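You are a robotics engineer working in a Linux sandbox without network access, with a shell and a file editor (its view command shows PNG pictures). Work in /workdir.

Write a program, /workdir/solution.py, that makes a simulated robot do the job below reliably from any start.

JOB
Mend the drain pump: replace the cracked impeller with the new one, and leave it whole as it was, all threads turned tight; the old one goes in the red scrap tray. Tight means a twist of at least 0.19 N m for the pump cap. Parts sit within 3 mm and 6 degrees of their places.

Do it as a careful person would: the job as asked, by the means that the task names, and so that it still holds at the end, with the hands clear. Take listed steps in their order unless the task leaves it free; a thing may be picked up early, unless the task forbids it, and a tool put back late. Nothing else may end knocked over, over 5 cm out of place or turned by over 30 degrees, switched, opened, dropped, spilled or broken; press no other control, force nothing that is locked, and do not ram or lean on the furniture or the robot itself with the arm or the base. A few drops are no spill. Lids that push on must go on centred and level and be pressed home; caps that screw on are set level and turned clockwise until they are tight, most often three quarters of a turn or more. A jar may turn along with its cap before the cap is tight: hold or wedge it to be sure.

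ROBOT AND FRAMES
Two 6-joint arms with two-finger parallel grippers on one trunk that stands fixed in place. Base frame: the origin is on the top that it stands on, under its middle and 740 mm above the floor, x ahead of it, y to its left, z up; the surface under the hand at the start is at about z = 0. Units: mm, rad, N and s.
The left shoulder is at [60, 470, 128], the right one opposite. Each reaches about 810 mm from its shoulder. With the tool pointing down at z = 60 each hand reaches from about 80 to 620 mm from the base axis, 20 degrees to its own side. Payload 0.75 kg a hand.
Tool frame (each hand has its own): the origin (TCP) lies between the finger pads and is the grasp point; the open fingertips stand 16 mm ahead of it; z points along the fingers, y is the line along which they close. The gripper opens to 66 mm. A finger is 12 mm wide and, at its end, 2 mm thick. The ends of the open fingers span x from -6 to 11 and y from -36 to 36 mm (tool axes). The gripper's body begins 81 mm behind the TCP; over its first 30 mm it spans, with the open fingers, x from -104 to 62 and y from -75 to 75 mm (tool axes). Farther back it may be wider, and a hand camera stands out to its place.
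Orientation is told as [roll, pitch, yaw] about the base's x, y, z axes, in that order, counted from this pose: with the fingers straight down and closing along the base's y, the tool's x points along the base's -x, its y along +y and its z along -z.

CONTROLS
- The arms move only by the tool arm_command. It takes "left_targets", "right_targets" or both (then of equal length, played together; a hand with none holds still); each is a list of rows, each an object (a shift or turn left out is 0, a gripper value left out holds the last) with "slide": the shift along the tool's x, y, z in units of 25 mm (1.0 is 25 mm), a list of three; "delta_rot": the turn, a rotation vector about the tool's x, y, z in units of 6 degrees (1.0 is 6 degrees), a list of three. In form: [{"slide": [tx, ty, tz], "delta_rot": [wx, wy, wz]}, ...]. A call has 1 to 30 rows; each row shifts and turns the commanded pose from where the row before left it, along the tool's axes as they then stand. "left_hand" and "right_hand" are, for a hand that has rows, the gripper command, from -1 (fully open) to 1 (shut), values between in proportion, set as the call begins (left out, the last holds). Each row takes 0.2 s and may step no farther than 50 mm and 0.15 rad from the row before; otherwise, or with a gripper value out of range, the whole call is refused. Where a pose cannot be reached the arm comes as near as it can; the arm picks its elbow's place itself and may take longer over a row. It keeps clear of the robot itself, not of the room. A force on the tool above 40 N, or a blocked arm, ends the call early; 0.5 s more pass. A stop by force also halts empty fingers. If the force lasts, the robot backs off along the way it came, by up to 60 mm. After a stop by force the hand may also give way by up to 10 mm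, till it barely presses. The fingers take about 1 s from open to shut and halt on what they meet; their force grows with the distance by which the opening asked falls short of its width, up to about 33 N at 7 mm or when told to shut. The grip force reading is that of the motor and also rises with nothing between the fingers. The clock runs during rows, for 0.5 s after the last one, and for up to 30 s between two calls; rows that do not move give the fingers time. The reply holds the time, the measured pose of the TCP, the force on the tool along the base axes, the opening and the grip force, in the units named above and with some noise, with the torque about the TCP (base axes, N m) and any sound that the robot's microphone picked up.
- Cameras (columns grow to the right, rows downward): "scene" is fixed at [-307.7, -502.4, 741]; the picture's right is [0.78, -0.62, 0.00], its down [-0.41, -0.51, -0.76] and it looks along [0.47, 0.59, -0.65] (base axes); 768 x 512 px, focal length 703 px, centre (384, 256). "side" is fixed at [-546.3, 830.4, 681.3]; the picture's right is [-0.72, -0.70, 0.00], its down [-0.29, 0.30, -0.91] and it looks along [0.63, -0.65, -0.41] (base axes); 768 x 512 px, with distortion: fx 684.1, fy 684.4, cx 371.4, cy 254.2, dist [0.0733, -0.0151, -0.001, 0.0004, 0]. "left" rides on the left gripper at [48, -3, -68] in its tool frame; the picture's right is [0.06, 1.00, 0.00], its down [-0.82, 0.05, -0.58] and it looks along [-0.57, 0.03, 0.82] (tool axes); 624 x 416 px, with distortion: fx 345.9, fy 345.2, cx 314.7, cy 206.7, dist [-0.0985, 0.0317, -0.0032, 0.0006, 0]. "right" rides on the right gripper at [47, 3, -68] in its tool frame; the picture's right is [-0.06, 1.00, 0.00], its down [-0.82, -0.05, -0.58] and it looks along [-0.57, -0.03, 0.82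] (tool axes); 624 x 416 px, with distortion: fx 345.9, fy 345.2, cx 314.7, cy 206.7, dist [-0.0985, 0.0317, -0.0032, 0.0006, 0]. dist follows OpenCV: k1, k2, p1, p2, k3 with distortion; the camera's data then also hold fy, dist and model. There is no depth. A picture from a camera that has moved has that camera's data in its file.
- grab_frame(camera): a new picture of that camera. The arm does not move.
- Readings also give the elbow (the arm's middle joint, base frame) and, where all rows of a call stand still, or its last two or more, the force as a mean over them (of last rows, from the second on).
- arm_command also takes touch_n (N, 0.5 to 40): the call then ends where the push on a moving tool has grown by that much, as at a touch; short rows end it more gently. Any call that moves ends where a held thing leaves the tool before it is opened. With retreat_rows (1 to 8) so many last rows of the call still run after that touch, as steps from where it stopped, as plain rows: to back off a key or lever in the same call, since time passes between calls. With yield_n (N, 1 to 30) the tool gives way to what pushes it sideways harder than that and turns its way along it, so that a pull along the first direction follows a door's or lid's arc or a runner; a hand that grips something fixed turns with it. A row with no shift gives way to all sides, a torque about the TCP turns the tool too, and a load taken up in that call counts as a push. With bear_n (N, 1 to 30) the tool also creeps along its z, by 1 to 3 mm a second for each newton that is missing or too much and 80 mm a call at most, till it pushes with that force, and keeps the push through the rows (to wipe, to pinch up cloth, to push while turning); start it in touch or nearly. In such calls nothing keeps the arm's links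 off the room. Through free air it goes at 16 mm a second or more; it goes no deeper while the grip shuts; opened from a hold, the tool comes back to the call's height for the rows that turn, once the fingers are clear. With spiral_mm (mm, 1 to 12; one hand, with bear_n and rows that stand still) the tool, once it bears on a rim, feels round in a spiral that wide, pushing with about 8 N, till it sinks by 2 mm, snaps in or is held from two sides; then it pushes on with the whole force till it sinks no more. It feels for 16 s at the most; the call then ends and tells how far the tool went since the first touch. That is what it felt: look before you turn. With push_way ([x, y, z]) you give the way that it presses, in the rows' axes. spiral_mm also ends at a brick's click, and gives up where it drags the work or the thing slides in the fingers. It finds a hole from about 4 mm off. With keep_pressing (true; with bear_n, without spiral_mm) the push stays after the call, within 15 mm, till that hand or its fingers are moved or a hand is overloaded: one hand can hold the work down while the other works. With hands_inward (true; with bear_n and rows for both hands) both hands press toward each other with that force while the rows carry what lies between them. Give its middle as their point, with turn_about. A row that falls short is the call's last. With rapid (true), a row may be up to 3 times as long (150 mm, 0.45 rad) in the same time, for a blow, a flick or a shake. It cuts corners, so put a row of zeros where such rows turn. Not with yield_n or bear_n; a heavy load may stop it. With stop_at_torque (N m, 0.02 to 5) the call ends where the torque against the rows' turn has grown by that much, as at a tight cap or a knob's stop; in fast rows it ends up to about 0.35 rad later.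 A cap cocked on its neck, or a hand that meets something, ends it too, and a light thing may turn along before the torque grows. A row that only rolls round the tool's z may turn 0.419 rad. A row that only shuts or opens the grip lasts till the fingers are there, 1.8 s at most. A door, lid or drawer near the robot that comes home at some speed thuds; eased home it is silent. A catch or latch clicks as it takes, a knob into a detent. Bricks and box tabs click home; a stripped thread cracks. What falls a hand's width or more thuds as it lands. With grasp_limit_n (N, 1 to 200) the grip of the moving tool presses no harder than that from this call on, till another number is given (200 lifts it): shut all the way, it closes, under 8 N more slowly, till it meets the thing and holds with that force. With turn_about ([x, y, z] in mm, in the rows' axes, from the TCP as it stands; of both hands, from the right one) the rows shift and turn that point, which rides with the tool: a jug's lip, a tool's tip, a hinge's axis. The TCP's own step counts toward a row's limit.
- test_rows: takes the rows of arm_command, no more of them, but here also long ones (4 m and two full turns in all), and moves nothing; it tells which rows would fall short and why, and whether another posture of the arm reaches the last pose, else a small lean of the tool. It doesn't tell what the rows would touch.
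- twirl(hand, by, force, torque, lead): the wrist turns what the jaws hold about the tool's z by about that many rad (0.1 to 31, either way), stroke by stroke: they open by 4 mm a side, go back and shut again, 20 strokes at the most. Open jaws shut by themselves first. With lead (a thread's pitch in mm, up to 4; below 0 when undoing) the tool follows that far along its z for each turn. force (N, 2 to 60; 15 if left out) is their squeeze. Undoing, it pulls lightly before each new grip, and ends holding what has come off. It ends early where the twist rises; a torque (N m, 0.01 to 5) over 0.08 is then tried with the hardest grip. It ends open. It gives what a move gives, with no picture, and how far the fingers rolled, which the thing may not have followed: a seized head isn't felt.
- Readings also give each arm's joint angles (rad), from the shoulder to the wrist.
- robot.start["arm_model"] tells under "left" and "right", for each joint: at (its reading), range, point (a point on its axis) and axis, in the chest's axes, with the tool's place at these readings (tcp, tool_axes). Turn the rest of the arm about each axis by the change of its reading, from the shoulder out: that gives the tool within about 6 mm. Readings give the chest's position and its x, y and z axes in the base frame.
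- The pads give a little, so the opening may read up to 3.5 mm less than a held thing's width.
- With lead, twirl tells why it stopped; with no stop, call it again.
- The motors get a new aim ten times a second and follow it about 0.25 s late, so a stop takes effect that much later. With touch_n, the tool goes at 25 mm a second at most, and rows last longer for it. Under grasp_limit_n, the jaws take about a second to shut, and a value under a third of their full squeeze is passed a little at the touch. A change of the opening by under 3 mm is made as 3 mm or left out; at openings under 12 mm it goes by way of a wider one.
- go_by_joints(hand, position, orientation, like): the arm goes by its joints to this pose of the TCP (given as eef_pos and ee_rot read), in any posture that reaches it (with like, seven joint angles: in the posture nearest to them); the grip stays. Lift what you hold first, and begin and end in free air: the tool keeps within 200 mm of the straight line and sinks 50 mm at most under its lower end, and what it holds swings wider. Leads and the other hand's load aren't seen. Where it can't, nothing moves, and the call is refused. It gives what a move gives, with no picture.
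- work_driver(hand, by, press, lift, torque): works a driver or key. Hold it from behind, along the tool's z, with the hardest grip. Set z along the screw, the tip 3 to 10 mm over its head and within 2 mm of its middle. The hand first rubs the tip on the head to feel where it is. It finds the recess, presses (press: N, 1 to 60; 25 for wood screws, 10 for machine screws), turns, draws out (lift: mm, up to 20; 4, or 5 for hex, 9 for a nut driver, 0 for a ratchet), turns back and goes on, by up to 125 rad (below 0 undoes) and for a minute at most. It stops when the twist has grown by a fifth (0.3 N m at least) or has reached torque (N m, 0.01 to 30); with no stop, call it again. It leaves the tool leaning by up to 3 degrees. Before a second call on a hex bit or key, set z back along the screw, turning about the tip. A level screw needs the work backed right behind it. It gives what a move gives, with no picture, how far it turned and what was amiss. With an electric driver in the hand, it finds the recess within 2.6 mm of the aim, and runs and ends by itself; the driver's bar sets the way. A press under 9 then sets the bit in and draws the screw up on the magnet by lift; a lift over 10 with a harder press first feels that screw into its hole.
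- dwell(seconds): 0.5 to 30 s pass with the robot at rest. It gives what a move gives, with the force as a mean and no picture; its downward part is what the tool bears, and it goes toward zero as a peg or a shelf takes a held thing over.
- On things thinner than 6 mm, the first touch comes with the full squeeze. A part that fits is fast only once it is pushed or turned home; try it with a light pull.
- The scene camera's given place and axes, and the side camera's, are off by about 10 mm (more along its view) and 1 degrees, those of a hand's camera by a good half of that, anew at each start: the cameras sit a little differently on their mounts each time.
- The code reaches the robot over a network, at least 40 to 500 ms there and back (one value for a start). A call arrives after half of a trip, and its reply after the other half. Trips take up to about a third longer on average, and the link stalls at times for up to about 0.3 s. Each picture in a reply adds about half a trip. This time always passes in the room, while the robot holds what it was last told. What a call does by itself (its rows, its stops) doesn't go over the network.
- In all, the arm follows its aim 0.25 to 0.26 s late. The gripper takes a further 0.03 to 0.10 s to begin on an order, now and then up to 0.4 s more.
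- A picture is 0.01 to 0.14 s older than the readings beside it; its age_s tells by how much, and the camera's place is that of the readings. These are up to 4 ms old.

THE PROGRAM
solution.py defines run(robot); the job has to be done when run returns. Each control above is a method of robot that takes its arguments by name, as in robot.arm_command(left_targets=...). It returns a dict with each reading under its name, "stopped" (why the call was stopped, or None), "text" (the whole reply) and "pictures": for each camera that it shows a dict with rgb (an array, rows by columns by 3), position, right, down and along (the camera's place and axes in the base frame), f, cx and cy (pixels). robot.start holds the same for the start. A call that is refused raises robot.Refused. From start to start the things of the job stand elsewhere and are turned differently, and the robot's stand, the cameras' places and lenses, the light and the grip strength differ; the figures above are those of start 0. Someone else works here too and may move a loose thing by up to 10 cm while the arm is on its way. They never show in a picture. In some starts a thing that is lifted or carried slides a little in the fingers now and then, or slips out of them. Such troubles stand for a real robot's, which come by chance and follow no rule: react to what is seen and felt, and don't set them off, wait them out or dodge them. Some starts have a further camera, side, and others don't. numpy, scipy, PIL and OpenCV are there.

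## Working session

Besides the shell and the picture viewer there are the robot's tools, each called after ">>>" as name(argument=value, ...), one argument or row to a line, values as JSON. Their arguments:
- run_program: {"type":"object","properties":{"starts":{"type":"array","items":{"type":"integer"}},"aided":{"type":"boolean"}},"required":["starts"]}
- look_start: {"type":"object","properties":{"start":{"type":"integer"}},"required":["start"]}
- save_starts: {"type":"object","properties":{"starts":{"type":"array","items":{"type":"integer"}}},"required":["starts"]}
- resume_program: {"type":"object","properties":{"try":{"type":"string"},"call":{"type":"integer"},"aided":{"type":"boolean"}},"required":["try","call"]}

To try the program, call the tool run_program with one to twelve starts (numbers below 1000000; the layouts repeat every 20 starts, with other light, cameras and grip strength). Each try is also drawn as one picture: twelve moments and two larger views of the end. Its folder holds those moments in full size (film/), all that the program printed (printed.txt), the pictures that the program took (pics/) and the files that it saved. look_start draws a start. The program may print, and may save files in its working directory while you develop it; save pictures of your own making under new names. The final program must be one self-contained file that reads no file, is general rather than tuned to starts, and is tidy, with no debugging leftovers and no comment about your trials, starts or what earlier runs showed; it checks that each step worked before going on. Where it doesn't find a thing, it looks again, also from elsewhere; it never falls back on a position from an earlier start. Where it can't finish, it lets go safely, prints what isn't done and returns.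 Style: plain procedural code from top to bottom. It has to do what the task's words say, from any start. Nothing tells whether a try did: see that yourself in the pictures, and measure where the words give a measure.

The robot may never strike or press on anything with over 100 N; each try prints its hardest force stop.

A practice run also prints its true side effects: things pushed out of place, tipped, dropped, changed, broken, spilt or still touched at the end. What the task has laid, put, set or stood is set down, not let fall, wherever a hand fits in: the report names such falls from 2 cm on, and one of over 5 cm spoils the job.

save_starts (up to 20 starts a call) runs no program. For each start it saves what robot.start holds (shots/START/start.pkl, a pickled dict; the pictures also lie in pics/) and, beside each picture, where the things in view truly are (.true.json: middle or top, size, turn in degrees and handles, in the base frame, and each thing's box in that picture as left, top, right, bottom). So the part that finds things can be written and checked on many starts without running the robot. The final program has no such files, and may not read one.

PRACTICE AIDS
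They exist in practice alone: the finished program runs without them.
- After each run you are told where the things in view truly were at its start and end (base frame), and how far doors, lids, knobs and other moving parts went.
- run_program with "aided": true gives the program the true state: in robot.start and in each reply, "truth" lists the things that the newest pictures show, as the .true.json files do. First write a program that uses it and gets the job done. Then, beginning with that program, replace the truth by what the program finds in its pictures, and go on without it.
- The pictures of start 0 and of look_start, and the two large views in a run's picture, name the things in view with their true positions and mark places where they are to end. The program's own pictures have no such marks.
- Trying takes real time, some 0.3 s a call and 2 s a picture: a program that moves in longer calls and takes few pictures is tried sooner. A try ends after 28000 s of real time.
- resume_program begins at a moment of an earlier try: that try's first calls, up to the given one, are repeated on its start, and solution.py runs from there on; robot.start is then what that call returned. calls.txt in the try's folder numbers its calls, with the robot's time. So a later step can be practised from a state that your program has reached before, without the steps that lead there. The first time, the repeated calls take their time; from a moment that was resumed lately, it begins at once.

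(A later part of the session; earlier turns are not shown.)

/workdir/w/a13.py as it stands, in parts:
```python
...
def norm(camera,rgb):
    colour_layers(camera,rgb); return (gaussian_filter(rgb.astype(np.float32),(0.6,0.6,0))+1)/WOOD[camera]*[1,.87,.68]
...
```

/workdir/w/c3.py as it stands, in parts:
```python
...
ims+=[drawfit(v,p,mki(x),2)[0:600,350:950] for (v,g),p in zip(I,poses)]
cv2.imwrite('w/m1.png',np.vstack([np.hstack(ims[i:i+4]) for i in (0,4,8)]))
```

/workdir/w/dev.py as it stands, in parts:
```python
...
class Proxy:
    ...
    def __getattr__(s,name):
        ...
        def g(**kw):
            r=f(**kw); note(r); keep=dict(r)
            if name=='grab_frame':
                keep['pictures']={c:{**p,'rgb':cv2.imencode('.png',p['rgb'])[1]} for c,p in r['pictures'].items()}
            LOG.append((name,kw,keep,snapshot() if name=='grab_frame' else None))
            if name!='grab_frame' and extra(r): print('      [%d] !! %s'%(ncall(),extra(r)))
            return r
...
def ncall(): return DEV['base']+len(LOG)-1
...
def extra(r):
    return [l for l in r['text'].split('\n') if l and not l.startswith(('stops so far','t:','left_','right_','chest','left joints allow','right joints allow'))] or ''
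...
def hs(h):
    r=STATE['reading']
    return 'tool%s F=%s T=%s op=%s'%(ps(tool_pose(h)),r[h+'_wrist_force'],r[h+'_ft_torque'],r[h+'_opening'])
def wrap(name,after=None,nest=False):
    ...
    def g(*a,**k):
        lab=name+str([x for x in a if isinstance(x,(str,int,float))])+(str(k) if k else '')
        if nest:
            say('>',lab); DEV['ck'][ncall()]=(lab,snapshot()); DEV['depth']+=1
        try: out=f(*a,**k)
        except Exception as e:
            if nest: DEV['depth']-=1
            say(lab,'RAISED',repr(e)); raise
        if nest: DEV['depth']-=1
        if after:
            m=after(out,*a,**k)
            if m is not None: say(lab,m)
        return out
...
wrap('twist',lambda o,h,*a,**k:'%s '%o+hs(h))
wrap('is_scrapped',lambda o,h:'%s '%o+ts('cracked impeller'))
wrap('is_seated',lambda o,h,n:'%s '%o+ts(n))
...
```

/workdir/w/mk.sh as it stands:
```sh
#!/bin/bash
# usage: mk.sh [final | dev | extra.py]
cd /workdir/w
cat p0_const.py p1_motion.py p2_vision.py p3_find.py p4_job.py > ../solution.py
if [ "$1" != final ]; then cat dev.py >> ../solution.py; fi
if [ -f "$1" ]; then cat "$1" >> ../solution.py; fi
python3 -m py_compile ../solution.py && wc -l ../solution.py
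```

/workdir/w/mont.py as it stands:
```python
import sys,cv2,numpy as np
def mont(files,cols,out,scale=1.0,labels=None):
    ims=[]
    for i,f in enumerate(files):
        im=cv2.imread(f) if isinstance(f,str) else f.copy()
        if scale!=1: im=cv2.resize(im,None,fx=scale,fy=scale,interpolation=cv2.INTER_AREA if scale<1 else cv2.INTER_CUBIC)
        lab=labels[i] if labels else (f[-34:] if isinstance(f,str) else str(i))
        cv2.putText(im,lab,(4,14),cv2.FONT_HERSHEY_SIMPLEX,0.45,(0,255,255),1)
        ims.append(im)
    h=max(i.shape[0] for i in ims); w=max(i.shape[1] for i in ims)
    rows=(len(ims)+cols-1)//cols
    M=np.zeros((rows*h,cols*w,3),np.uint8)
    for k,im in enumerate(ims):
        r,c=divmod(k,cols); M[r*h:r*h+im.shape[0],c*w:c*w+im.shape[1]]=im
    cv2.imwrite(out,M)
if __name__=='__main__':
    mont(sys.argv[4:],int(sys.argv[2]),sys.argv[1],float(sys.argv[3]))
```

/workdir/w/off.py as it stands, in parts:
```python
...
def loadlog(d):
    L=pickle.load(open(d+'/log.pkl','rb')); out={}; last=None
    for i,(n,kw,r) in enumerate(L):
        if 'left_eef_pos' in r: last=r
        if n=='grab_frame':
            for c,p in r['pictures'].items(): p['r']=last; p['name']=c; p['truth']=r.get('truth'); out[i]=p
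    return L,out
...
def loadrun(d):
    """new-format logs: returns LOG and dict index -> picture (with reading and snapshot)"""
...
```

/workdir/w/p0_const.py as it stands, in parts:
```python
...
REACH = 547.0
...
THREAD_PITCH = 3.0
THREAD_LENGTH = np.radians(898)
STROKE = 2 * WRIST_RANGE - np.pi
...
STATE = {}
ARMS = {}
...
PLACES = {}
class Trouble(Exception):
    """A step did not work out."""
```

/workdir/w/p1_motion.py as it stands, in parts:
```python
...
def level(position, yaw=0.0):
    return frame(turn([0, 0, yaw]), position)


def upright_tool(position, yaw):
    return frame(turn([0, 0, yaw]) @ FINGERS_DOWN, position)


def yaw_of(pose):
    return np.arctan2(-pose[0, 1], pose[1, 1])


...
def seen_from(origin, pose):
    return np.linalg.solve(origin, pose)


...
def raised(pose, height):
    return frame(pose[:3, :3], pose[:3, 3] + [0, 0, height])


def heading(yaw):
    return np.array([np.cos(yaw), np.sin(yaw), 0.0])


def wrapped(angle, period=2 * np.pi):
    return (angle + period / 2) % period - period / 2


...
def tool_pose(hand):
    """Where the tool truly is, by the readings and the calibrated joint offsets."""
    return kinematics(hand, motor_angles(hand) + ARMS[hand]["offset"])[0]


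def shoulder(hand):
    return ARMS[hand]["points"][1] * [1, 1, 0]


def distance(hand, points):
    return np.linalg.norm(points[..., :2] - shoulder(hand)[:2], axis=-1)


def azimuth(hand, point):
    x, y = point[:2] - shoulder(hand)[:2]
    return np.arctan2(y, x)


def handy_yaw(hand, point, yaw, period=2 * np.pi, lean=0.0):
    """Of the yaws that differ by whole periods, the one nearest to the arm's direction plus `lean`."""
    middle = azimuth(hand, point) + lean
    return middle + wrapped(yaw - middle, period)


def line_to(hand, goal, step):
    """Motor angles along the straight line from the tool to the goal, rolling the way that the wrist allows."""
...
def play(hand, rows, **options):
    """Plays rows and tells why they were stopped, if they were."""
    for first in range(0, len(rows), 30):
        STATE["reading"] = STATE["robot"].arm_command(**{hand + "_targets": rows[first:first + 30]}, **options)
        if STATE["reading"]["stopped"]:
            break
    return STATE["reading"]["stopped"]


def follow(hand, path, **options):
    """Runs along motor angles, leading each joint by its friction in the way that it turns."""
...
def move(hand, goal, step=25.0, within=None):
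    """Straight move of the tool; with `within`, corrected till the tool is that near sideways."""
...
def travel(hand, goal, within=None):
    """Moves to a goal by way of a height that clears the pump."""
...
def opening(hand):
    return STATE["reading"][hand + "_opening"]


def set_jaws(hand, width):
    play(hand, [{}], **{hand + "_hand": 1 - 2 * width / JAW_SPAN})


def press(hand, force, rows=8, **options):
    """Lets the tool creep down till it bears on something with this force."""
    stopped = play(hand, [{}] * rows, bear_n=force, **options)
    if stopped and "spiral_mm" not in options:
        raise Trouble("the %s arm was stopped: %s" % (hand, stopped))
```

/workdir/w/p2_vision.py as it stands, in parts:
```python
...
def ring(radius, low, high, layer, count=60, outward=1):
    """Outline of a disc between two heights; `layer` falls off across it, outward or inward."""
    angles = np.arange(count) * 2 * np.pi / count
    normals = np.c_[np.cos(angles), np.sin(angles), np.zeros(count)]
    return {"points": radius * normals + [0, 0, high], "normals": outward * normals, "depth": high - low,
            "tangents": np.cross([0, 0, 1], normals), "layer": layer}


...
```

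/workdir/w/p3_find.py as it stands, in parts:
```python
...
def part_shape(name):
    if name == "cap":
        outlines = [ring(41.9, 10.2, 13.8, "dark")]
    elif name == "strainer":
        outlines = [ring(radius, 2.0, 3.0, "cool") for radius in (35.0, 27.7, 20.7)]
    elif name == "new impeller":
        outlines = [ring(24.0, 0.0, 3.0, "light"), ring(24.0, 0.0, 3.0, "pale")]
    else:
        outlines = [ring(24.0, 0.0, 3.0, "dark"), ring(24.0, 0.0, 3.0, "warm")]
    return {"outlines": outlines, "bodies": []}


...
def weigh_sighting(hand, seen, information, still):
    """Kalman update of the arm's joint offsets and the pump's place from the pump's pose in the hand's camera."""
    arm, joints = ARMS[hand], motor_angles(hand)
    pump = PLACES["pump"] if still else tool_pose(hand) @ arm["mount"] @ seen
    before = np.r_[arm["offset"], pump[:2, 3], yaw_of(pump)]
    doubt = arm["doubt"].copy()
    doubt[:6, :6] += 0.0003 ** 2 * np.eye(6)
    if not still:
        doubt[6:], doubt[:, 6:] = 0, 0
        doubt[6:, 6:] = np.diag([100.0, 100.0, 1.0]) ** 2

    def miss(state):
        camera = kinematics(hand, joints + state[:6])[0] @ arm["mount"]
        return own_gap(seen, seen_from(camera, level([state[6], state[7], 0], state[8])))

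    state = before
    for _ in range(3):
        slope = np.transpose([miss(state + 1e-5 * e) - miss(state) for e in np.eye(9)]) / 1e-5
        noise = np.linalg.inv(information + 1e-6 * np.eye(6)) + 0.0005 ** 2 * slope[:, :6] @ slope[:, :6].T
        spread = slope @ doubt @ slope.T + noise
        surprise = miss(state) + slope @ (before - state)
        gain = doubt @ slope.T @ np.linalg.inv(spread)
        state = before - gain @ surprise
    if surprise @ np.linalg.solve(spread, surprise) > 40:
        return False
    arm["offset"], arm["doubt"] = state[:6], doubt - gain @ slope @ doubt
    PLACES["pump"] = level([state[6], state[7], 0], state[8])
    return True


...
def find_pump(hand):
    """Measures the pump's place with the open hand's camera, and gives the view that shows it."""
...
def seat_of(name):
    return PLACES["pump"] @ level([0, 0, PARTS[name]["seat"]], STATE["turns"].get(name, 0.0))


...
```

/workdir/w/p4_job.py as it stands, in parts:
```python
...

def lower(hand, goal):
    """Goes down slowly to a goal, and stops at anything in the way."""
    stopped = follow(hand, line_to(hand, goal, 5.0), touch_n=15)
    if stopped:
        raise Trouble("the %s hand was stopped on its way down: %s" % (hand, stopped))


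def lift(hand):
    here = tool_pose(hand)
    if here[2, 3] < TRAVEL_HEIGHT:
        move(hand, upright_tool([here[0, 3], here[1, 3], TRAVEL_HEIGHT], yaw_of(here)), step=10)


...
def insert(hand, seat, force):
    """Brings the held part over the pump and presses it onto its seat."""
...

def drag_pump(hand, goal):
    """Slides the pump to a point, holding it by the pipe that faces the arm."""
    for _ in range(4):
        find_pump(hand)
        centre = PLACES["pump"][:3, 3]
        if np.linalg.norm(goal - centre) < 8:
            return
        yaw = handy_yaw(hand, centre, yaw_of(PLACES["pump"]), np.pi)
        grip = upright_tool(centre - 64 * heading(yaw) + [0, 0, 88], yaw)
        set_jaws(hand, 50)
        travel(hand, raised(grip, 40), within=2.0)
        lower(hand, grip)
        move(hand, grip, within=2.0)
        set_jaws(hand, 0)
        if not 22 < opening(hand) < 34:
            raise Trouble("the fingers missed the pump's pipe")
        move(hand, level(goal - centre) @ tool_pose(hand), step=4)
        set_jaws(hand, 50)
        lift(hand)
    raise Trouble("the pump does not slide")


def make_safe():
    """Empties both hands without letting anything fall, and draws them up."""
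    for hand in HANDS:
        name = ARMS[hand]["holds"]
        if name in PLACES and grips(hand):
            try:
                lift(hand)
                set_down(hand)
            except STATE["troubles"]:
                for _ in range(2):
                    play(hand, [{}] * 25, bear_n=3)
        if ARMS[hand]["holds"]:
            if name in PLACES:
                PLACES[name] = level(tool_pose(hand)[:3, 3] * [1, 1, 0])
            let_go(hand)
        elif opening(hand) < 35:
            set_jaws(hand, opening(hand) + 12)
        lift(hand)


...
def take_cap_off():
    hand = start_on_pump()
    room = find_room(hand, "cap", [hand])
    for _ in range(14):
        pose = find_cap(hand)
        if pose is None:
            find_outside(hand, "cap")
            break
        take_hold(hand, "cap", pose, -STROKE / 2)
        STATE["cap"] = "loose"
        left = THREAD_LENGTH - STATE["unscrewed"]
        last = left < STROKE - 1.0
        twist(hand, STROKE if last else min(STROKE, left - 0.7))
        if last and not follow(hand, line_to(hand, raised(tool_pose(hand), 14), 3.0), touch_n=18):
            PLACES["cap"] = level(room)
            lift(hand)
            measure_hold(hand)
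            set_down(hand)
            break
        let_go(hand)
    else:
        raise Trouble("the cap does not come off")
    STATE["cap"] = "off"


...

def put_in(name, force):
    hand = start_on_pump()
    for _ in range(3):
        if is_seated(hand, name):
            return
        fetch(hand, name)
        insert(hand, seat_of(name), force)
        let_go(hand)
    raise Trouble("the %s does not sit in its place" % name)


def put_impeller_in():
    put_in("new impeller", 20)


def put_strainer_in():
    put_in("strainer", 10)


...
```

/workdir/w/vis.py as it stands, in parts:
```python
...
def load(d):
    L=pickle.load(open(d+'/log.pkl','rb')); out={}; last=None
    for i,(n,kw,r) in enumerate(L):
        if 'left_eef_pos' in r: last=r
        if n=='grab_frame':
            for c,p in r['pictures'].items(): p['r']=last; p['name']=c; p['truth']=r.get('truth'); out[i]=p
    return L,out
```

```bash
cd /workdir; cat > w/show.py <<'E'
exec(open('w/off.py').read())
d=sys.argv[1]; a,b=int(sys.argv[2]),int(sys.argv[3]); base=int(sys.argv[4]) if len(sys.argv)>4 else 0
L=pickle.load(open('runs/'+d+'/log.pkl','rb'))
for i in range(a,b+1):
    n,kw,r,s=L[i-base]
    if n=='grab_frame': print(i,'pic',kw); continue
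    h='left' if 'left_targets' in kw else 'right'
    rows=kw.get(h+'_targets',[]); tot=np.sum([x.get('slide',[0,0,0]) for x in rows],0)*25
    print(i,h[0],'t%.1f'%r['t'],len(rows),tot,{k:(round(v,2) if isinstance(v,float) else v) for k,v in kw.items() if 'targets' not in k},r[h+'_eef_pos'],'F',r[h+'_wrist_force'],'T',r[h+'_ft_torque'],'op',r[h+'_opening'],r[h+'_grip_force'],(r['stopped'] or '')[:70])
E
python3 w/show.py 018_start2 255 263; echo; python3 w/show.py 018_start15 34 66;  python3 w/show.py 018_start15 90 117
```

```text
255 l t415.2 2 [ 0.13 -1.05  2.48] {} [363.9, 87.3, 95.5] F [-0.5, -1.2, 2.4] T [0.19, 0.13, 0.0] op 13.8 31.8 
256 l t416.4 2 [ 0.43 -0.33  2.5 ] {} [363.8, 87.5, 94.0] F [-0.4, 0.1, 2.1] T [0.12, 0.05, -0.01] op 13.8 32.0 
257 l t417.6 2 [ 0.26 -1.73  2.63] {} [363.5, 87.5, 91.4] F [0.9, -0.2, 2.7] T [0.11, 0.14, -0.04] op 13.8 31.4 
258 l t418.7 2 [ 0.02 -0.12  2.53] {} [363.5, 87.5, 90.2] F [2.4, -1.1, 8.3] T [0.16, 0.18, -0.01] op 13.8 31.7 
259 l t421.1 8 [0 0 0] {'bear_n': 20} [363.9, 87.0, 90.1] F [-3.4, 4.8, 22.5] T [0.41, 0.27, -0.03] op 13.5 32.2 
260 l t422.1 1 [0 0 0] {'left_hand': 0.21} [366.1, 88.0, 89.0] F [-2.0, 0.6, 1.5] T [-0.13, -0.07, -0.03] op 22.9 0.0 stopped in row 1 (left hand): the force on the tool passed its limit a
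261 l t424.7 9 [ -3.49  -2.11 -87.96] {} [364.2, 88.2, 164.0] F [0.7, -0.9, -4.3] T [-0.2, -0.12, 0.01] op 16.1 0.0 
262 l t426.6 1 [0 0 0] {'left_hand': -1.0} [364.6, 87.8, 166.8] F [5.4, -6.6, -0.6] T [0.04, 0.12, 0.02] op 66.0 0.0 
263 l t428.2 4 [ 62.65  -2.39 -22.27] {} [324.4, 134.2, 191.6] F [7.1, -8.1, 2.6] T [0.14, 0.2, 0.0] op 66.0 0.1 

34 pic {'camera': 'left'}
35 l t50.6 1 [0 0 0] {'left_hand': -0.52} [355.6, 37.0, 187.1] F [-8.2, 11.9, -5.1] T [-0.22, -0.08, 0.02] op 50.1 0.0 
36 l t53.1 9 [ 2.31 49.82 20.59] {} [402.2, 50.6, 165.0] F [-3.4, 3.7, -0.3] T [0.19, 0.17, 0.02] op 50.1 0.1 
37 l t54.5 3 [ 1.8  -0.61 26.62] {} [402.6, 50.4, 125.1] F [11.2, -14.8, 2.3] T [0.17, 0.2, 0.02] op 50.1 0.0 
38 l t57.0 9 [ 1.49  0.9  36.85] {'touch_n': 15} [403.6, 50.8, 91.6] F [7.3, -10.3, 1.2] T [0.2, 0.16, -0.02] op 50.1 0.0 
39 l t58.1 2 [-2.36 -2.78  3.44] {} [402.6, 50.9, 87.0] F [8.7, -11.1, 1.4] T [0.17, 0.2, 0.0] op 50.1 0.0 
40 l t59.5 1 [0 0 0] {'left_hand': 1.0} [402.4, 51.2, 87.0] F [10.2, -10.9, 2.0] T [0.18, 0.26, -0.07] op 24.1 32.7 
41 l t62.8 13 [ 34.27 -33.56  -0.23] {} [378.8, 86.3, 86.2] F [16.3, -19.4, -0.6] T [0.27, 0.15, 0.42] op 24.9 32.7 
42 l t64.2 1 [0 0 0] {'left_hand': -0.52} [375.8, 90.1, 86.7] F [8.7, -9.7, -0.5] T [0.08, 0.12, 0.01] op 49.8 0.1 
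43 l t66.7 9 [ -1.56  -0.82 -80.33] {} [374.1, 91.9, 162.6] F [0.3, -0.7, -5.0] T [-0.22, -0.14, 0.0] op 49.8 0.1 
44 l t67.8 1 [0 0 0] {'left_hand': -1.0} [374.5, 91.7, 164.3] F [0.0, 0.6, -4.1] T [-0.22, -0.17, 0.02] op 65.8 0.1 
45 l t70.4 9 [-49.9  -26.39 -13.76] {} [355.2, 38.4, 191.3] F [-9.2, 12.3, -6.0] T [-0.18, -0.09, -0.02] op 65.8 0.1 
46 pic {'camera': 'left'}
47 l t73.1 6 [  7.76 -27.36  -7.91] {} [332.5, 22.6, 190.5] F [6.9, -11.1, 3.0] T [0.13, 0.03, 0.03] op 65.8 0.0 
48 pic {'camera': 'left'}
49 l t76.7 11 [ 0.34 55.88 -3.09] {} [377.7, 57.7, 190.0] F [1.9, -3.0, -2.1] T [-0.02, -0.08, 0.04] op 65.8 0.1 
50 pic {'camera': 'left'}
51 pic {'camera': 'scene'}
52 l t80.4 6 [ 29.33 -34.68   2.3 ] {} [336.7, 76.4, 189.5] F [8.8, -11.6, 2.9] T [0.17, 0.2, 0.01] op 65.8 0.1 
53 pic {'camera': 'left'}
54 l t82.2 1 [0 0 0] {'left_hand': -0.52} [336.2, 76.6, 190.4] F [3.7, -6.4, 0.6] T [-0.1, 0.0, -0.02] op 49.8 0.0 
55 l t84.3 7 [-8.47 43.92 33.19] {} [377.8, 84.2, 165.1] F [-3.7, 2.8, 0.0] T [0.13, 0.2, 0.03] op 49.8 0.0 
56 l t85.7 3 [-0.14 -0.14 38.7 ] {} [379.2, 82.6, 131.1] F [1.6, 0.0, 3.5] T [0.18, 0.15, -0.01] op 49.8 0.0 
57 l t88.4 10 [ 1.57  0.27 42.86] {'touch_n': 15} [378.5, 83.4, 87.9] F [0.9, -1.7, 3.4] T [0.18, 0.16, 0.0] op 49.8 0.1 
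58 l t89.5 2 [-0.51  0.63 -2.07] {} [378.2, 83.8, 86.5] F [-5.6, 5.5, -0.8] T [-0.18, -0.19, 0.01] op 49.8 0.0 
59 l t90.9 1 [0 0 0] {'left_hand': 1.0} [377.9, 84.4, 84.9] F [-6.9, 8.9, 0.3] T [-0.26, -0.31, 0.01] op 23.8 32.9 
60 l t92.6 5 [  6.55 -13.92  -8.86] {} [371.9, 90.4, 84.5] F [15.1, -17.4, -1.1] T [0.1, 0.04, 0.29] op 23.8 32.9 
61 l t94.0 1 [0 0 0] {'left_hand': -0.52} [365.7, 90.9, 84.7] F [8.3, -8.7, -0.4] T [0.1, 0.15, -0.01] op 49.8 0.1 
62 l t96.7 10 [ -1.48  -1.7  -82.28] {} [364.1, 92.5, 162.2] F [0.4, -1.5, -5.0] T [-0.24, -0.1, 0.01] op 49.8 0.1 
63 l t97.8 1 [0 0 0] {'left_hand': -1.0} [364.2, 92.3, 163.8] F [1.7, -1.5, -2.7] T [-0.04, -0.01, -0.02] op 65.8 0.1 
64 l t100.0 7 [-19.33 -26.67 -14.84] {} [342.0, 67.8, 190.9] F [-7.8, 10.3, -5.0] T [-0.25, -0.09, 0.01] op 65.8 0.0 
65 pic {'camera': 'left'}
66 l t101.7 1 [0 0 0] {'left_hand': -0.52} [342.0, 67.7, 191.1] F [-3.2, 5.8, -2.3] T [-0.21, -0.12, -0.03] op 49.8 0.0 
90 pic {'camera': 'left'}
91 l t143.5 1 [0 0 0] {'left_hand': -0.09} [336.1, 76.1, 183.1] F [-4.7, 8.5, -2.5] T [-0.13, -0.04, 0.0] op 35.8 0.0 
92 l t145.7 7 [-56.45  19.71  22.59] {} [373.8, 28.9, 159.0] F [-9.4, 13.5, -4.5] T [-0.22, -0.05, -0.02] op 35.8 0.0 
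93 l t146.8 2 [-2.06 -2.97  1.36] {} [372.6, 27.1, 158.2] F [-9.3, 13.1, -5.3] T [-0.16, -0.21, 0.04] op 35.8 0.1 
94 l t148.2 6 [ 1.82 -0.05 11.65] {'touch_n': 15} [373.8, 27.1, 149.0] F [9.7, -13.5, 4.3] T [0.14, 0.2, -0.01] op 35.8 0.0 stopped in row 3 (left hand): the force on the tool changed by as much
95 l t149.6 3 [ 0.5   1.44 -5.95] {} [372.9, 27.3, 155.1] F [-3.6, 4.9, -5.2] T [-0.24, -0.12, 0.0] op 35.8 0.0 
96 l t150.7 2 [-0.03 -0.26 -9.95] {} [372.5, 27.7, 172.1] F [-8.0, 11.5, -5.6] T [-0.21, -0.14, 0.01] op 35.8 0.0 
97 l t153.6 11 [271.29  51.43 -41.47] {} [301.9, 304.7, 205.9] F [5.3, -4.8, 1.2] T [-0.13, -0.17, 0.04] op 35.8 0.0 
98 pic {'camera': 'left'}
99 l t156.2 1 [0 0 0] {'left_hand': -1.0} [301.4, 304.4, 205.7] F [2.1, -1.8, 1.9] T [0.12, 0.13, 0.02] op 65.8 0.2 
100 l t158.8 9 [-187.46 -135.95   26.92] {} [338.1, 77.5, 182.4] F [-5.9, 9.2, -4.1] T [-0.2, -0.13, 0.02] op 65.8 0.1 
101 pic {'camera': 'left'}
102 l t161.0 1 [0 0 0] {'left_hand': -0.09} [338.3, 77.3, 182.6] F [-5.4, 6.7, -3.1] T [-0.12, -0.07, -0.02] op 35.8 0.1 
103 l t163.2 7 [-56.35  17.39  22.42] {} [372.0, 27.6, 158.3] F [-9.0, 12.5, -4.1] T [-0.2, -0.09, 0.01] op 35.8 0.1 
104 l t164.5 6 [ 0.86  0.47 13.68] {'touch_n': 15} [373.9, 27.5, 149.4] F [8.5, -10.1, 3.4] T [0.14, 0.21, 0.02] op 35.8 0.0 stopped in row 3 (left hand): the force on the tool changed by as much
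105 l t165.8 3 [-1.27 -1.13 -5.42] {} [373.8, 28.2, 161.7] F [-8.8, 12.9, -4.9] T [-0.23, -0.14, 0.0] op 35.8 0.0 
106 l t168.8 11 [272.3   50.07 -51.22] {} [300.9, 303.8, 202.3] F [6.0, -3.6, 0.9] T [-0.01, -0.19, -0.01] op 35.8 0.1 
107 pic {'camera': 'left'}
108 l t171.3 1 [0 0 0] {'left_hand': -1.0} [300.5, 303.8, 202.1] F [1.5, -1.7, 2.4] T [0.17, 0.12, 0.0] op 65.8 0.1 
109 l t173.9 9 [-186.63 -136.98   23.62] {} [334.2, 76.0, 182.3] F [-6.5, 9.7, -3.7] T [-0.22, -0.15, 0.0] op 65.8 0.1 
110 pic {'camera': 'left'}
111 l t176.1 1 [0 0 0] {'left_hand': -0.09} [334.4, 75.9, 182.3] F [-4.2, 6.9, -2.9] T [-0.12, 0.02, 0.02] op 35.8 0.1 
112 l t178.2 7 [-57.49  21.66  21.74] {} [375.4, 27.3, 159.2] F [3.1, -5.0, 3.4] T [0.18, 0.17, 0.01] op 35.8 0.0 
113 l t179.4 2 [ -0.21  -4.4  -10.28] {} [373.1, 27.6, 157.4] F [11.9, -15.6, 3.1] T [0.14, 0.14, -0.02] op 35.8 0.1 
114 l t181.3 6 [ 0.28 -0.25 22.87] {'touch_n': 15} [372.2, 27.7, 134.6] F [10.8, -15.3, 2.5] T [0.19, 0.18, -0.03] op 35.8 0.1 
115 l t182.4 2 [ 0.73  1.44 -0.  ] {} [371.7, 27.2, 134.6] F [11.2, -15.1, 2.9] T [0.22, 0.06, 0.02] op 35.8 0.1 
116 l t183.8 1 [0 0 0] {'left_hand': 1.0} [372.2, 27.5, 134.5] F [10.0, -15.7, 2.4] T [0.29, 0.08, 0.01] op 12.9 33.4 
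117 l t187.1 13 [0 0 0] {'bear_n': 7} [372.0, 28.0, 135.5] F [1.5, -2.1, 7.7] T [0.33, 0.02, -0.04] op 12.9 33.1 
```

```bash
cd /workdir; cat > w/pics.py <<'E'
exec(open('w/off.py').read())
d=sys.argv[1]; idx=[int(x) for x in sys.argv[2].split(',')]; base=int(sys.argv[3]) if len(sys.argv)>3 else 0
L,P=loadrun('runs/'+d); ims=[]
for i in idx:
    im=cv2.imdecode(P[i-base]['png'],1)[...,::-1].copy(); im=cv2.resize(im,(624,416)); cv2.putText(im,str(i),(5,25),0,0.9,(0,255,255),2); ims.append(im)
n=3 if len(ims)>4 else 2 if len(ims)>1 else 1
while len(ims)%n: ims.append(ims[0]*0)
cv2.imwrite('w/m1.png',np.vstack([np.hstack(ims[i:i+n]) for i in range(0,len(ims),n)]))
E
python3 w/pics.py 018_start15 34,46,48,50,53,65
```

```text
(no output)
```

View /workdir/w/m1.png

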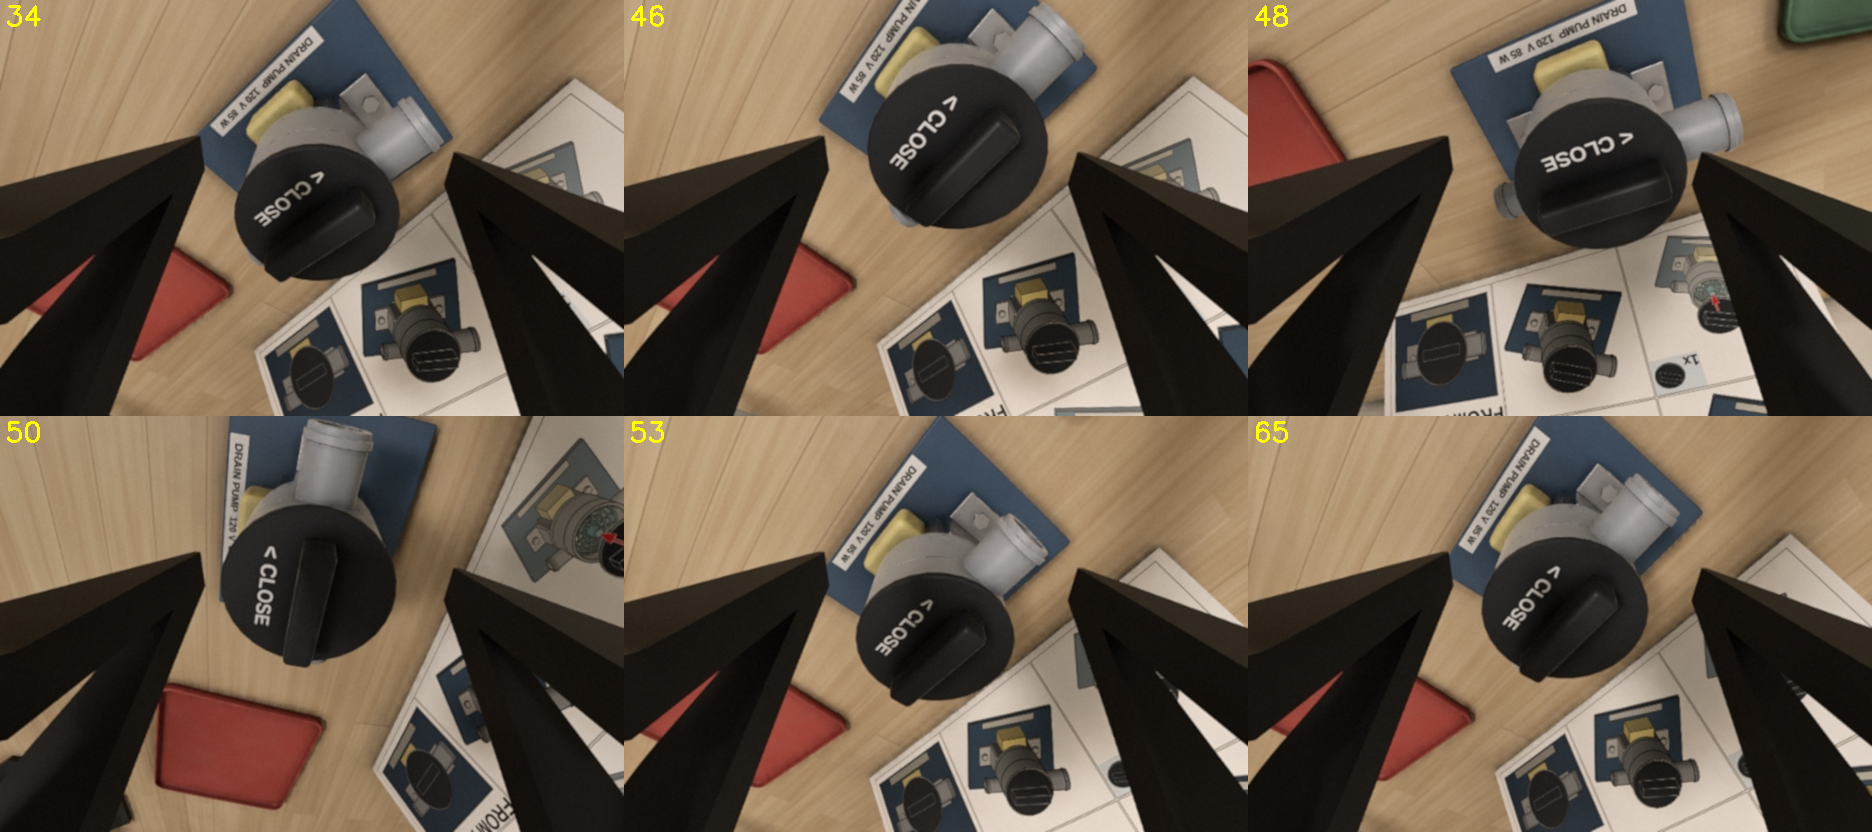

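```bash
cd /workdir; grep -v -e find_cap -e "find_pump" -e "twist" -e "take_hold.*cap" -e "find_in_pump.*cap" runs/018_start3/printed.txt | cut -c1-200 | head -90; cat > w/c5.py <<'E'
exec(open('w/off.py').read())
for d in ('018_start15','018_start2','018_start3'):
    L=pickle.load(open('runs/'+d+'/log.pkl','rb')); last=None; out=[]
    for i,(n,kw,r,s) in enumerate(L):
        if 'touch_n' in kw:
            h='left' if 'left_targets' in kw else 'right'
            dF=np.subtract(r[h+'_wrist_force'],last[h+'_wrist_force']); out.append('%d:%.0f/%.0f%s'%(i,np.linalg.norm(dF),dF[2],'*' if r['stopped'] else ''))
        if 'left_eef_pos' in r: last=r
    print(d,' '.join(out))
E
python3 w/c5.py
```

```text
[0 t=0] > look_around[]
[5 t=6] > get_ready[]
  [7 t=12] calibrate_mount['left'] True [ 51.85   0.14 -73.85]
  [20 t=36] calibrate_arm['left'] (160.3 3.6 0.0 | 110.6 tilt 0.0) true(156 1 0 | -70 tilt 0) off=[-0.03  0.19  0.04 -2.07  0.37 -2.24]
  [24 t=42] find_tray['green tray', 'left'] (252.0 260.0 0.0 | 100.0 tilt 0.0)true(249 257 0 | -80 tilt 0)
  [30 t=50] find_outside['left', 'new impeller'] (216.6 208.6 3.0 | 11.1 tilt 0.0)true(215 206 4 | -80 tilt 0)
[31 t=54] > take_cap_off[]
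  [33 t=56] find_room['left', 'cap'] [110.26 173.64   0.  ]
  [123 t=238] measure_hold['left'] tcp in part [ 0.96  0.07 34.97] tilt [ 0.06 -0.14] held(160.4 7.3 128.2 | -156.6 tilt 0.6)true(157 5 128 | -158 tilt 1)
  [123 t=238] > set_down['left']
    [127 t=250] press['left', 3]{'rows': 5} tool(111.4 173.2 39.3 | -80.0 tilt 0.1) F=[0.1, 0.8, 8.0] T=[-0.02, 0.01, -0.01] op=13.0 held(111.8 172.2 4.3 | 100.1 tilt 0.2)
[130 t=257] > take_strainer_out[]
  [132 t=259] find_room['left', 'strainer'] [100.79 273.95   0.  ]
  [138 t=268] find_in_pump['left', 'strainer'] (160.0 4.2 88.9 | 110.5 tilt 0.0)true(156 1 88 | -70 tilt 0)
  [138 t=268] > pick_up['left', 'strainer']
    [146 t=282] take_hold['left', 'strainer'] tool(161.1 2.5 111.3 | -69.0 tilt 0.2) F=[-0.2, 5.4, -0.4] T=[-0.01, 0.04, 0.03] op=12.4 tcp in part [-2.07  0.07 22.38] tilt [0.04 0.23]
    [148 t=284] measure_hold['left'] tcp in part [-1.91 -0.06 22.49] tilt [ 0.4  -0.03] held(160.3 5.5 142.7 | 110.3 tilt 0.5)true(156 2 142 | -71 tilt 1)
  [148 t=284] > set_down['left']
    [152 t=294] press['left', 3]{'rows': 5} tool(100.8 271.8 25.1 | -78.9 tilt 0.3) F=[0.9, -1.1, 3.1] T=[0.16, 0.02, -0.09] op=12.4 held(100.4 273.6 2.6 | 100.6 tilt 0.1)
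[155 t=301] > scrap_old_impeller[]
  [158 t=305] calibrate_mount['right'] True [ 53.11   1.94 -70.34]
  [171 t=329] calibrate_arm['right'] (154.7 2.6 0.0 | 110.5 tilt 0.0) true(156 1 0 | -70 tilt 0) off=[-0.03 -0.4   0.2   1.41 -0.91  1.23]
  [175 t=335] find_tray['red tray', 'right'] (260.0 -228.0 0.0 | 88.0 tilt 0.0)true(260 -230 0 | -93 tilt 0)
  [177 t=338] is_scrapped['right'] False true(156 1 60 | -70 tilt 0)
  [183 t=347] fit_part['cracked impeller'] NONE
  [183 t=347] find_in_pump['right', 'cracked impeller'] (154.6 2.2 60.0 | 110.8 tilt 0.0)true(156 1 60 | -70 tilt 0)
  [183 t=347] > pick_up['right', 'cracked impeller']
    [191 t=362] take_hold['right', 'cracked impeller'] tool(154.4 4.5 93.5 | 110.8 tilt 0.1) F=[0.1, 2.7, 0.1] T=[-0.22, -0.02, -0.01] op=13.5 tcp in part [ 2.16  0.06 33.46] tilt [-0.07 -0.1 ]
    [193 t=364] measure_hold['right'] tcp in part [ 2.09 -0.02 33.12] tilt [-0.54 -0.07] held(154.5 1.3 129.9 | 110.9 tilt 0.9)true(155 0 130 | -70 tilt 0)
  [193 t=364] > set_down['right']
    [197 t=375] press['right', 3]{'rows': 5} tool(261.3 -225.7 37.6 | 50.5 tilt 0.3) F=[1.2, 1.0, 4.5] T=[-0.2, 0.16, -0.04] op=13.5 held(259.8 -227.3 4.5 | 50.4 tilt 0.2)
  [203 t=385] find_tray['red tray', 'right'] (260.0 -228.0 0.0 | 88.0 tilt 0.0)true(260 -230 0 | -93 tilt 0)
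  [205 t=387] is_scrapped['right'] True true(259 -230 4 | -141 tilt 0)
[206 t=390] > put_impeller_in[]
  [207 t=392] find_in_pump['left', 'new impeller'] Nonetrue(215 206 4 | -80 tilt 0)
  [207 t=392] is_seated['left', 'new impeller'] False true(215 206 4 | -80 tilt 0)
  [215 t=405] find_outside['left', 'new impeller'] (216.5 208.8 3.4 | 11.1 tilt 0.0)true(215 206 4 | -80 tilt 0)
  [215 t=405] > pick_up['left', 'new impeller']
    [221 t=416] take_hold['left', 'new impeller'] tool(217.7 207.5 35.4 | -78.4 tilt 0.1) F=[0.6, -1.7, 6.9] T=[0.16, 0.13, -0.01] op=13.5 tcp in part [-0.05 -1.55 32.02] tilt [0.09 0.12]
    [223 t=420] measure_hold['left'] tcp in part [ 0.17 -0.84 32.15] tilt [-0.36  0.07] held(216.1 210.7 131.1 | 10.5 tilt 0.5)true(215 207 131 | -81 tilt 0)
  [223 t=420] > insert['left', 20]
    [227 t=426] measure_hold['left'] tcp in part [ 0.06 -0.91 31.55] tilt [-0.8  -0.01] held(161.0 3.9 122.8 | 21.1 tilt 0.2)true(157 1 122 | -70 tilt 1)
    [239 t=445] ease_down['left'] left 1.8 tool(160.4 3.2 93.3 | -68.4 tilt 1.0) F=[-0.2, -4.4, 3.0] T=[0.16, 0.08, 0.0] op=13.5 held(160.2 4.0 61.8 | 21.2 tilt 0.3)
    [240 t=448] press['left', 20] tool(160.7 2.0 90.7 | -68.4 tilt 2.3) F=[-0.2, 3.8, 22.5] T=[0.3, 0.09, 0.0] op=13.5 held(160.7 2.0 59.1 | 21.2 tilt 1.5)
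  [249 t=461] find_in_pump['left', 'new impeller'] (160.0 3.6 59.0 | 110.6 tilt 0.0)true(156 1 60 | -70 tilt 0)
  [249 t=461] is_seated['left', 'new impeller'] True true(156 1 60 | -70 tilt 0)
[250 t=464] > put_strainer_in[]
  [250 t=464] find_in_pump['left', 'strainer'] Nonetrue(100 272 0 | -80 tilt 0)
  [250 t=464] is_seated['left', 'strainer'] False true(100 272 0 | -80 tilt 0)
  [258 t=474] colour_share['strainer'] 0.57
  [258 t=474] find_outside['left', 'strainer'] (100.5 274.1 0.2 | 10.8 tilt 0.0)true(100 272 0 | -80 tilt 0)
  [258 t=474] > pick_up['left', 'strainer']
    [264 t=485] take_hold['left', 'strainer'] tool(100.5 272.5 23.5 | -79.4 tilt 0.3) F=[-1.4, 3.5, 0.3] T=[-0.13, -0.04, 0.0] op=12.4 tcp in part [-0.08 -1.6  23.32] tilt [0.3  0.18]
    [266 t=489] measure_hold['left'] tcp in part [-0.11 -0.77 23.39] tilt [-0.27  0.33] held(100.3 275.9 141.6 | 10.9 tilt 0.8)true(100 274 140 | -80 tilt 1)
  [266 t=489] > insert['left', 10]
    [270 t=496] measure_hold['left'] tcp in part [ 0.11 -1.02 23.03] tilt [-0.26 -0.07] held(160.7 3.4 122.3 | 20.7 tilt 0.5)true(157 0 121 | -70 tilt 1)
    [285 t=517] ease_down['left'] left 1.3 tool(160.7 3.3 112.3 | -70.0 tilt 0.4) F=[0.3, -1.9, 4.8] T=[0.29, 0.03, 0.0] op=12.4 held(160.3 4.2 89.3 | 20.2 tilt 0.1)
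    [286 t=520] press['left', 10] tool(160.8 3.0 111.8 | -70.0 tilt 0.9) F=[-0.4, -0.4, 10.5] T=[0.26, -0.07, 0.01] op=12.4 held(160.4 3.7 88.7 | 20.1 tilt 0.6)
  [294 t=531] find_in_pump['left', 'strainer'] (160.6 4.2 89.2 | 109.9 tilt 0.0)true(157 1 88 | -71 tilt 0)
  [294 t=531] is_seated['left', 'strainer'] True true(157 1 88 | -71 tilt 0)
[295 t=533] > screw_cap_on[]
  [303 t=543] find_outside['left', 'cap'] (112.0 172.8 0.6 | 101.9 tilt 0.0)true(110 171 0 | 99 tilt 0)
  [303 t=543] > pick_up['left', 'cap']
    [311 t=557] measure_hold['left'] tcp in part [-0.22  0.07 36.08] tilt [-0.04  0.04] held(110.9 176.2 127.6 | 102.3 tilt 0.3)true(109 174 127 | 102 tilt 0)
  [311 t=557] > insert['left', 6]
    [313 t=561] measure_hold['left'] tcp in part [-0.24  0.05 36.08] tilt [-0.07  0.01] held(159.0 4.9 119.3 | 108.9 tilt 0.6)true(155 2 118 | 109 tilt 1)
    [319 t=570] ease_down['left'] left 1.9 tool(160.2 4.0 143.4 | -70.8 tilt 0.1) F=[-0.7, 1.8, 0.8] T=[0.07, 0.02, 0.03] op=13.0 held(160.1 4.3 107.4 | 109.1 tilt 0.1)
    [320 t=572] press['left', 6] tool(160.0 4.1 142.0 | -70.9 tilt 0.2) F=[-1.4, 0.1, 6.7] T=[0.22, 0.04, 0.04] op=13.0 held(160.0 4.3 106.0 | 109.0 tilt 0.1)
      [403] !! ['stopped in row 12 (left hand): the torque grew by the amount asked; the commanded pose is now the measured one']
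[409 t=752] > tidy_up[]
The pump is mended.
018_start15 38:6/-1 57:2/-0 68:2/0 79:1/1 94:34/10* 104:30/8* 114:1/-1 127:34/10* 138:2/-2 150:30/6*
018_start2 39:12/7 52:12/5 64:13/6 76:5/2 87:15/6 103:11/0 114:13/6 118:18/-18 123:1/-1 138:13/5 145:3/2 162:9/4 172:1/0 205:4/1 214:4/-1 238:6/4 247:13/1 280:7/4 288:2/-1 326:5/1 336:20/5 353:7/4 366:10/6 380:12/5 395:6/4 410:14/6 421:13/6
018_start3 39:15/8 53:8/3 64:17/6 77:5/4 89:7/7 104:15/8 117:13/6 121:13/-13 126:1/0 142:14/5 151:2/0 186:12/5 196:1/-0 219:9/4 228:12/0 261:1/1 271:8/-3 307:6/2 314:22/6 329:14/7 342:13/6 356:7/4 372:2/1 386:12/2 397:14/7
```

```bash
cd /workdir/w; python3 - <<'E'
s=open('p1_motion.py').read()
s=s.replace('''        if STATE["reading"]["stopped"]:
            break
''','''        if STATE["reading"]["stopped"]:
            ARMS[hand]["way"] = np.zeros(6)
            break
''')
s=s.replace('''def set_jaws(''','''def upward_force(hand):
    return STATE["reading"][hand + "_wrist_force"][2]


def set_jaws(''')
open('p1_motion.py','w').write(s)
s=open('p3_find.py').read()
s=s.replace('''[ring(24.0, 0.0, 3.0, "light"), ring(24.0, 0.0, 3.0, "pale")]''','''[ring(24.0, 1.0, 2.4, "light"), ring(24.0, 1.0, 2.4, "pale")]''')
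open('p3_find.py','w').write(s)
s=open('p4_job.py').read()
a=s.index('def lower('); b=s.index('def lift(')
s=s[:a]+'''def lower(hand, goal):
    """Goes down slowly to a goal, and stops at anything in the way; the joints' friction alone may stop it, too."""
    for _ in range(3):
        if not follow(hand, line_to(hand, goal, 5.0), touch_n=15):
            return
        if upward_force(hand) > 14:
            break
    raise Trouble("the %s hand met something on its way down" % hand)


'''+s[b:]
a=s.index('def drag_pump('); b=s.index('def make_safe(')
s=s[:a]+'''def comes_free(hand):
    """Tries the held cap with a light pull, and sets it back if it holds."""
    move(hand, raised(tool_pose(hand), 14), step=3)
    if upward_force(hand) > -13:
        return True
    press(hand, 3)
    return False


def drag_pump(hand, goal):
    """Slides the pump to a pose, holding it by the pipe that faces the arm."""
    for _ in range(4):
        find_pump(hand)
        pump = PLACES["pump"]
        if np.linalg.norm(goal[:3, 3] - pump[:3, 3]) < 10:
            return
        yaw = handy_yaw(hand, pump[:3, 3], yaw_of(pump), np.pi)
        grip = upright_tool(pump[:3, 3] - 64 * heading(yaw) + [0, 0, 88], yaw)
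        set_jaws(hand, 50)
        travel(hand, raised(grip, 40), within=2.0)
        lower(hand, grip)
        move(hand, grip, within=2.0)
        set_jaws(hand, 0)
        if not 20 < opening(hand) < 30:
            raise Trouble("the fingers missed the pump's pipe")
        target = level(goal[:3, 3], yaw_of(pump) + wrapped(yaw_of(goal) - yaw_of(pump), np.pi))
        move(hand, target @ seen_from(pump, tool_pose(hand)), step=4, within=5.0)
        PLACES["pump"] = target
        set_jaws(hand, 50)
        lift(hand)
    raise Trouble("the pump does not slide")


'''+s[b:]
s=s.replace('''    centre = PLACES["pump"][:3, 3]
    if distance(hand, centre) > REACH:
        STATE.setdefault("pump's place", centre)
        drag_pump(hand, shoulder(hand) + (REACH - 10) * heading(azimuth(hand, centre)))
''','''    pump = PLACES["pump"]
    if distance(hand, pump[:3, 3]) > REACH:
        STATE.setdefault("pump's place", pump)
        drag_pump(hand, level(shoulder(hand) + (REACH - 15) * heading(azimuth(hand, pump[:3, 3])), yaw_of(pump)))
''')
s=s.replace('''if last and not follow(hand, line_to(hand, raised(tool_pose(hand), 14), 3.0), touch_n=18):''','''if last and comes_free(hand):''')
s=s.replace('''def put_in(name, force):''','''def put_in(name):''').replace('''insert(hand, seat_of(name), force)''','''insert(hand, seat_of(name), 10)''').replace('put_in("new impeller", 20)','put_in("new impeller")').replace('put_in("strainer", 10)','put_in("strainer")')
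open('p4_job.py','w').write(s)
s=open('p0_const.py').read()
s=s.replace("np.radians(898)","np.radians(895)")
open('p0_const.py','w').write(s)
s=open('dev.py').read()
s=s.replace("wrap('is_scrapped'","wrap('comes_free',lambda o,h:'%s '%o+hs(h))\nwrap('is_scrapped'")
s=s.replace("lab=name+str([x for x in a if isinstance(x,(str,int,float))])","lab=name+str([x if isinstance(x,str) else round(float(x),2) for x in a if isinstance(x,(str,int,float))])")
s=s.replace("print('      [%d] !! %s'%(ncall(),extra(r)))","print('      [%d] !! %s'%(ncall(),str(extra(r))[:150]))")
open('dev.py','w').write(s)
E
./mk.sh dev
```

```text
1314 ../solution.py
```

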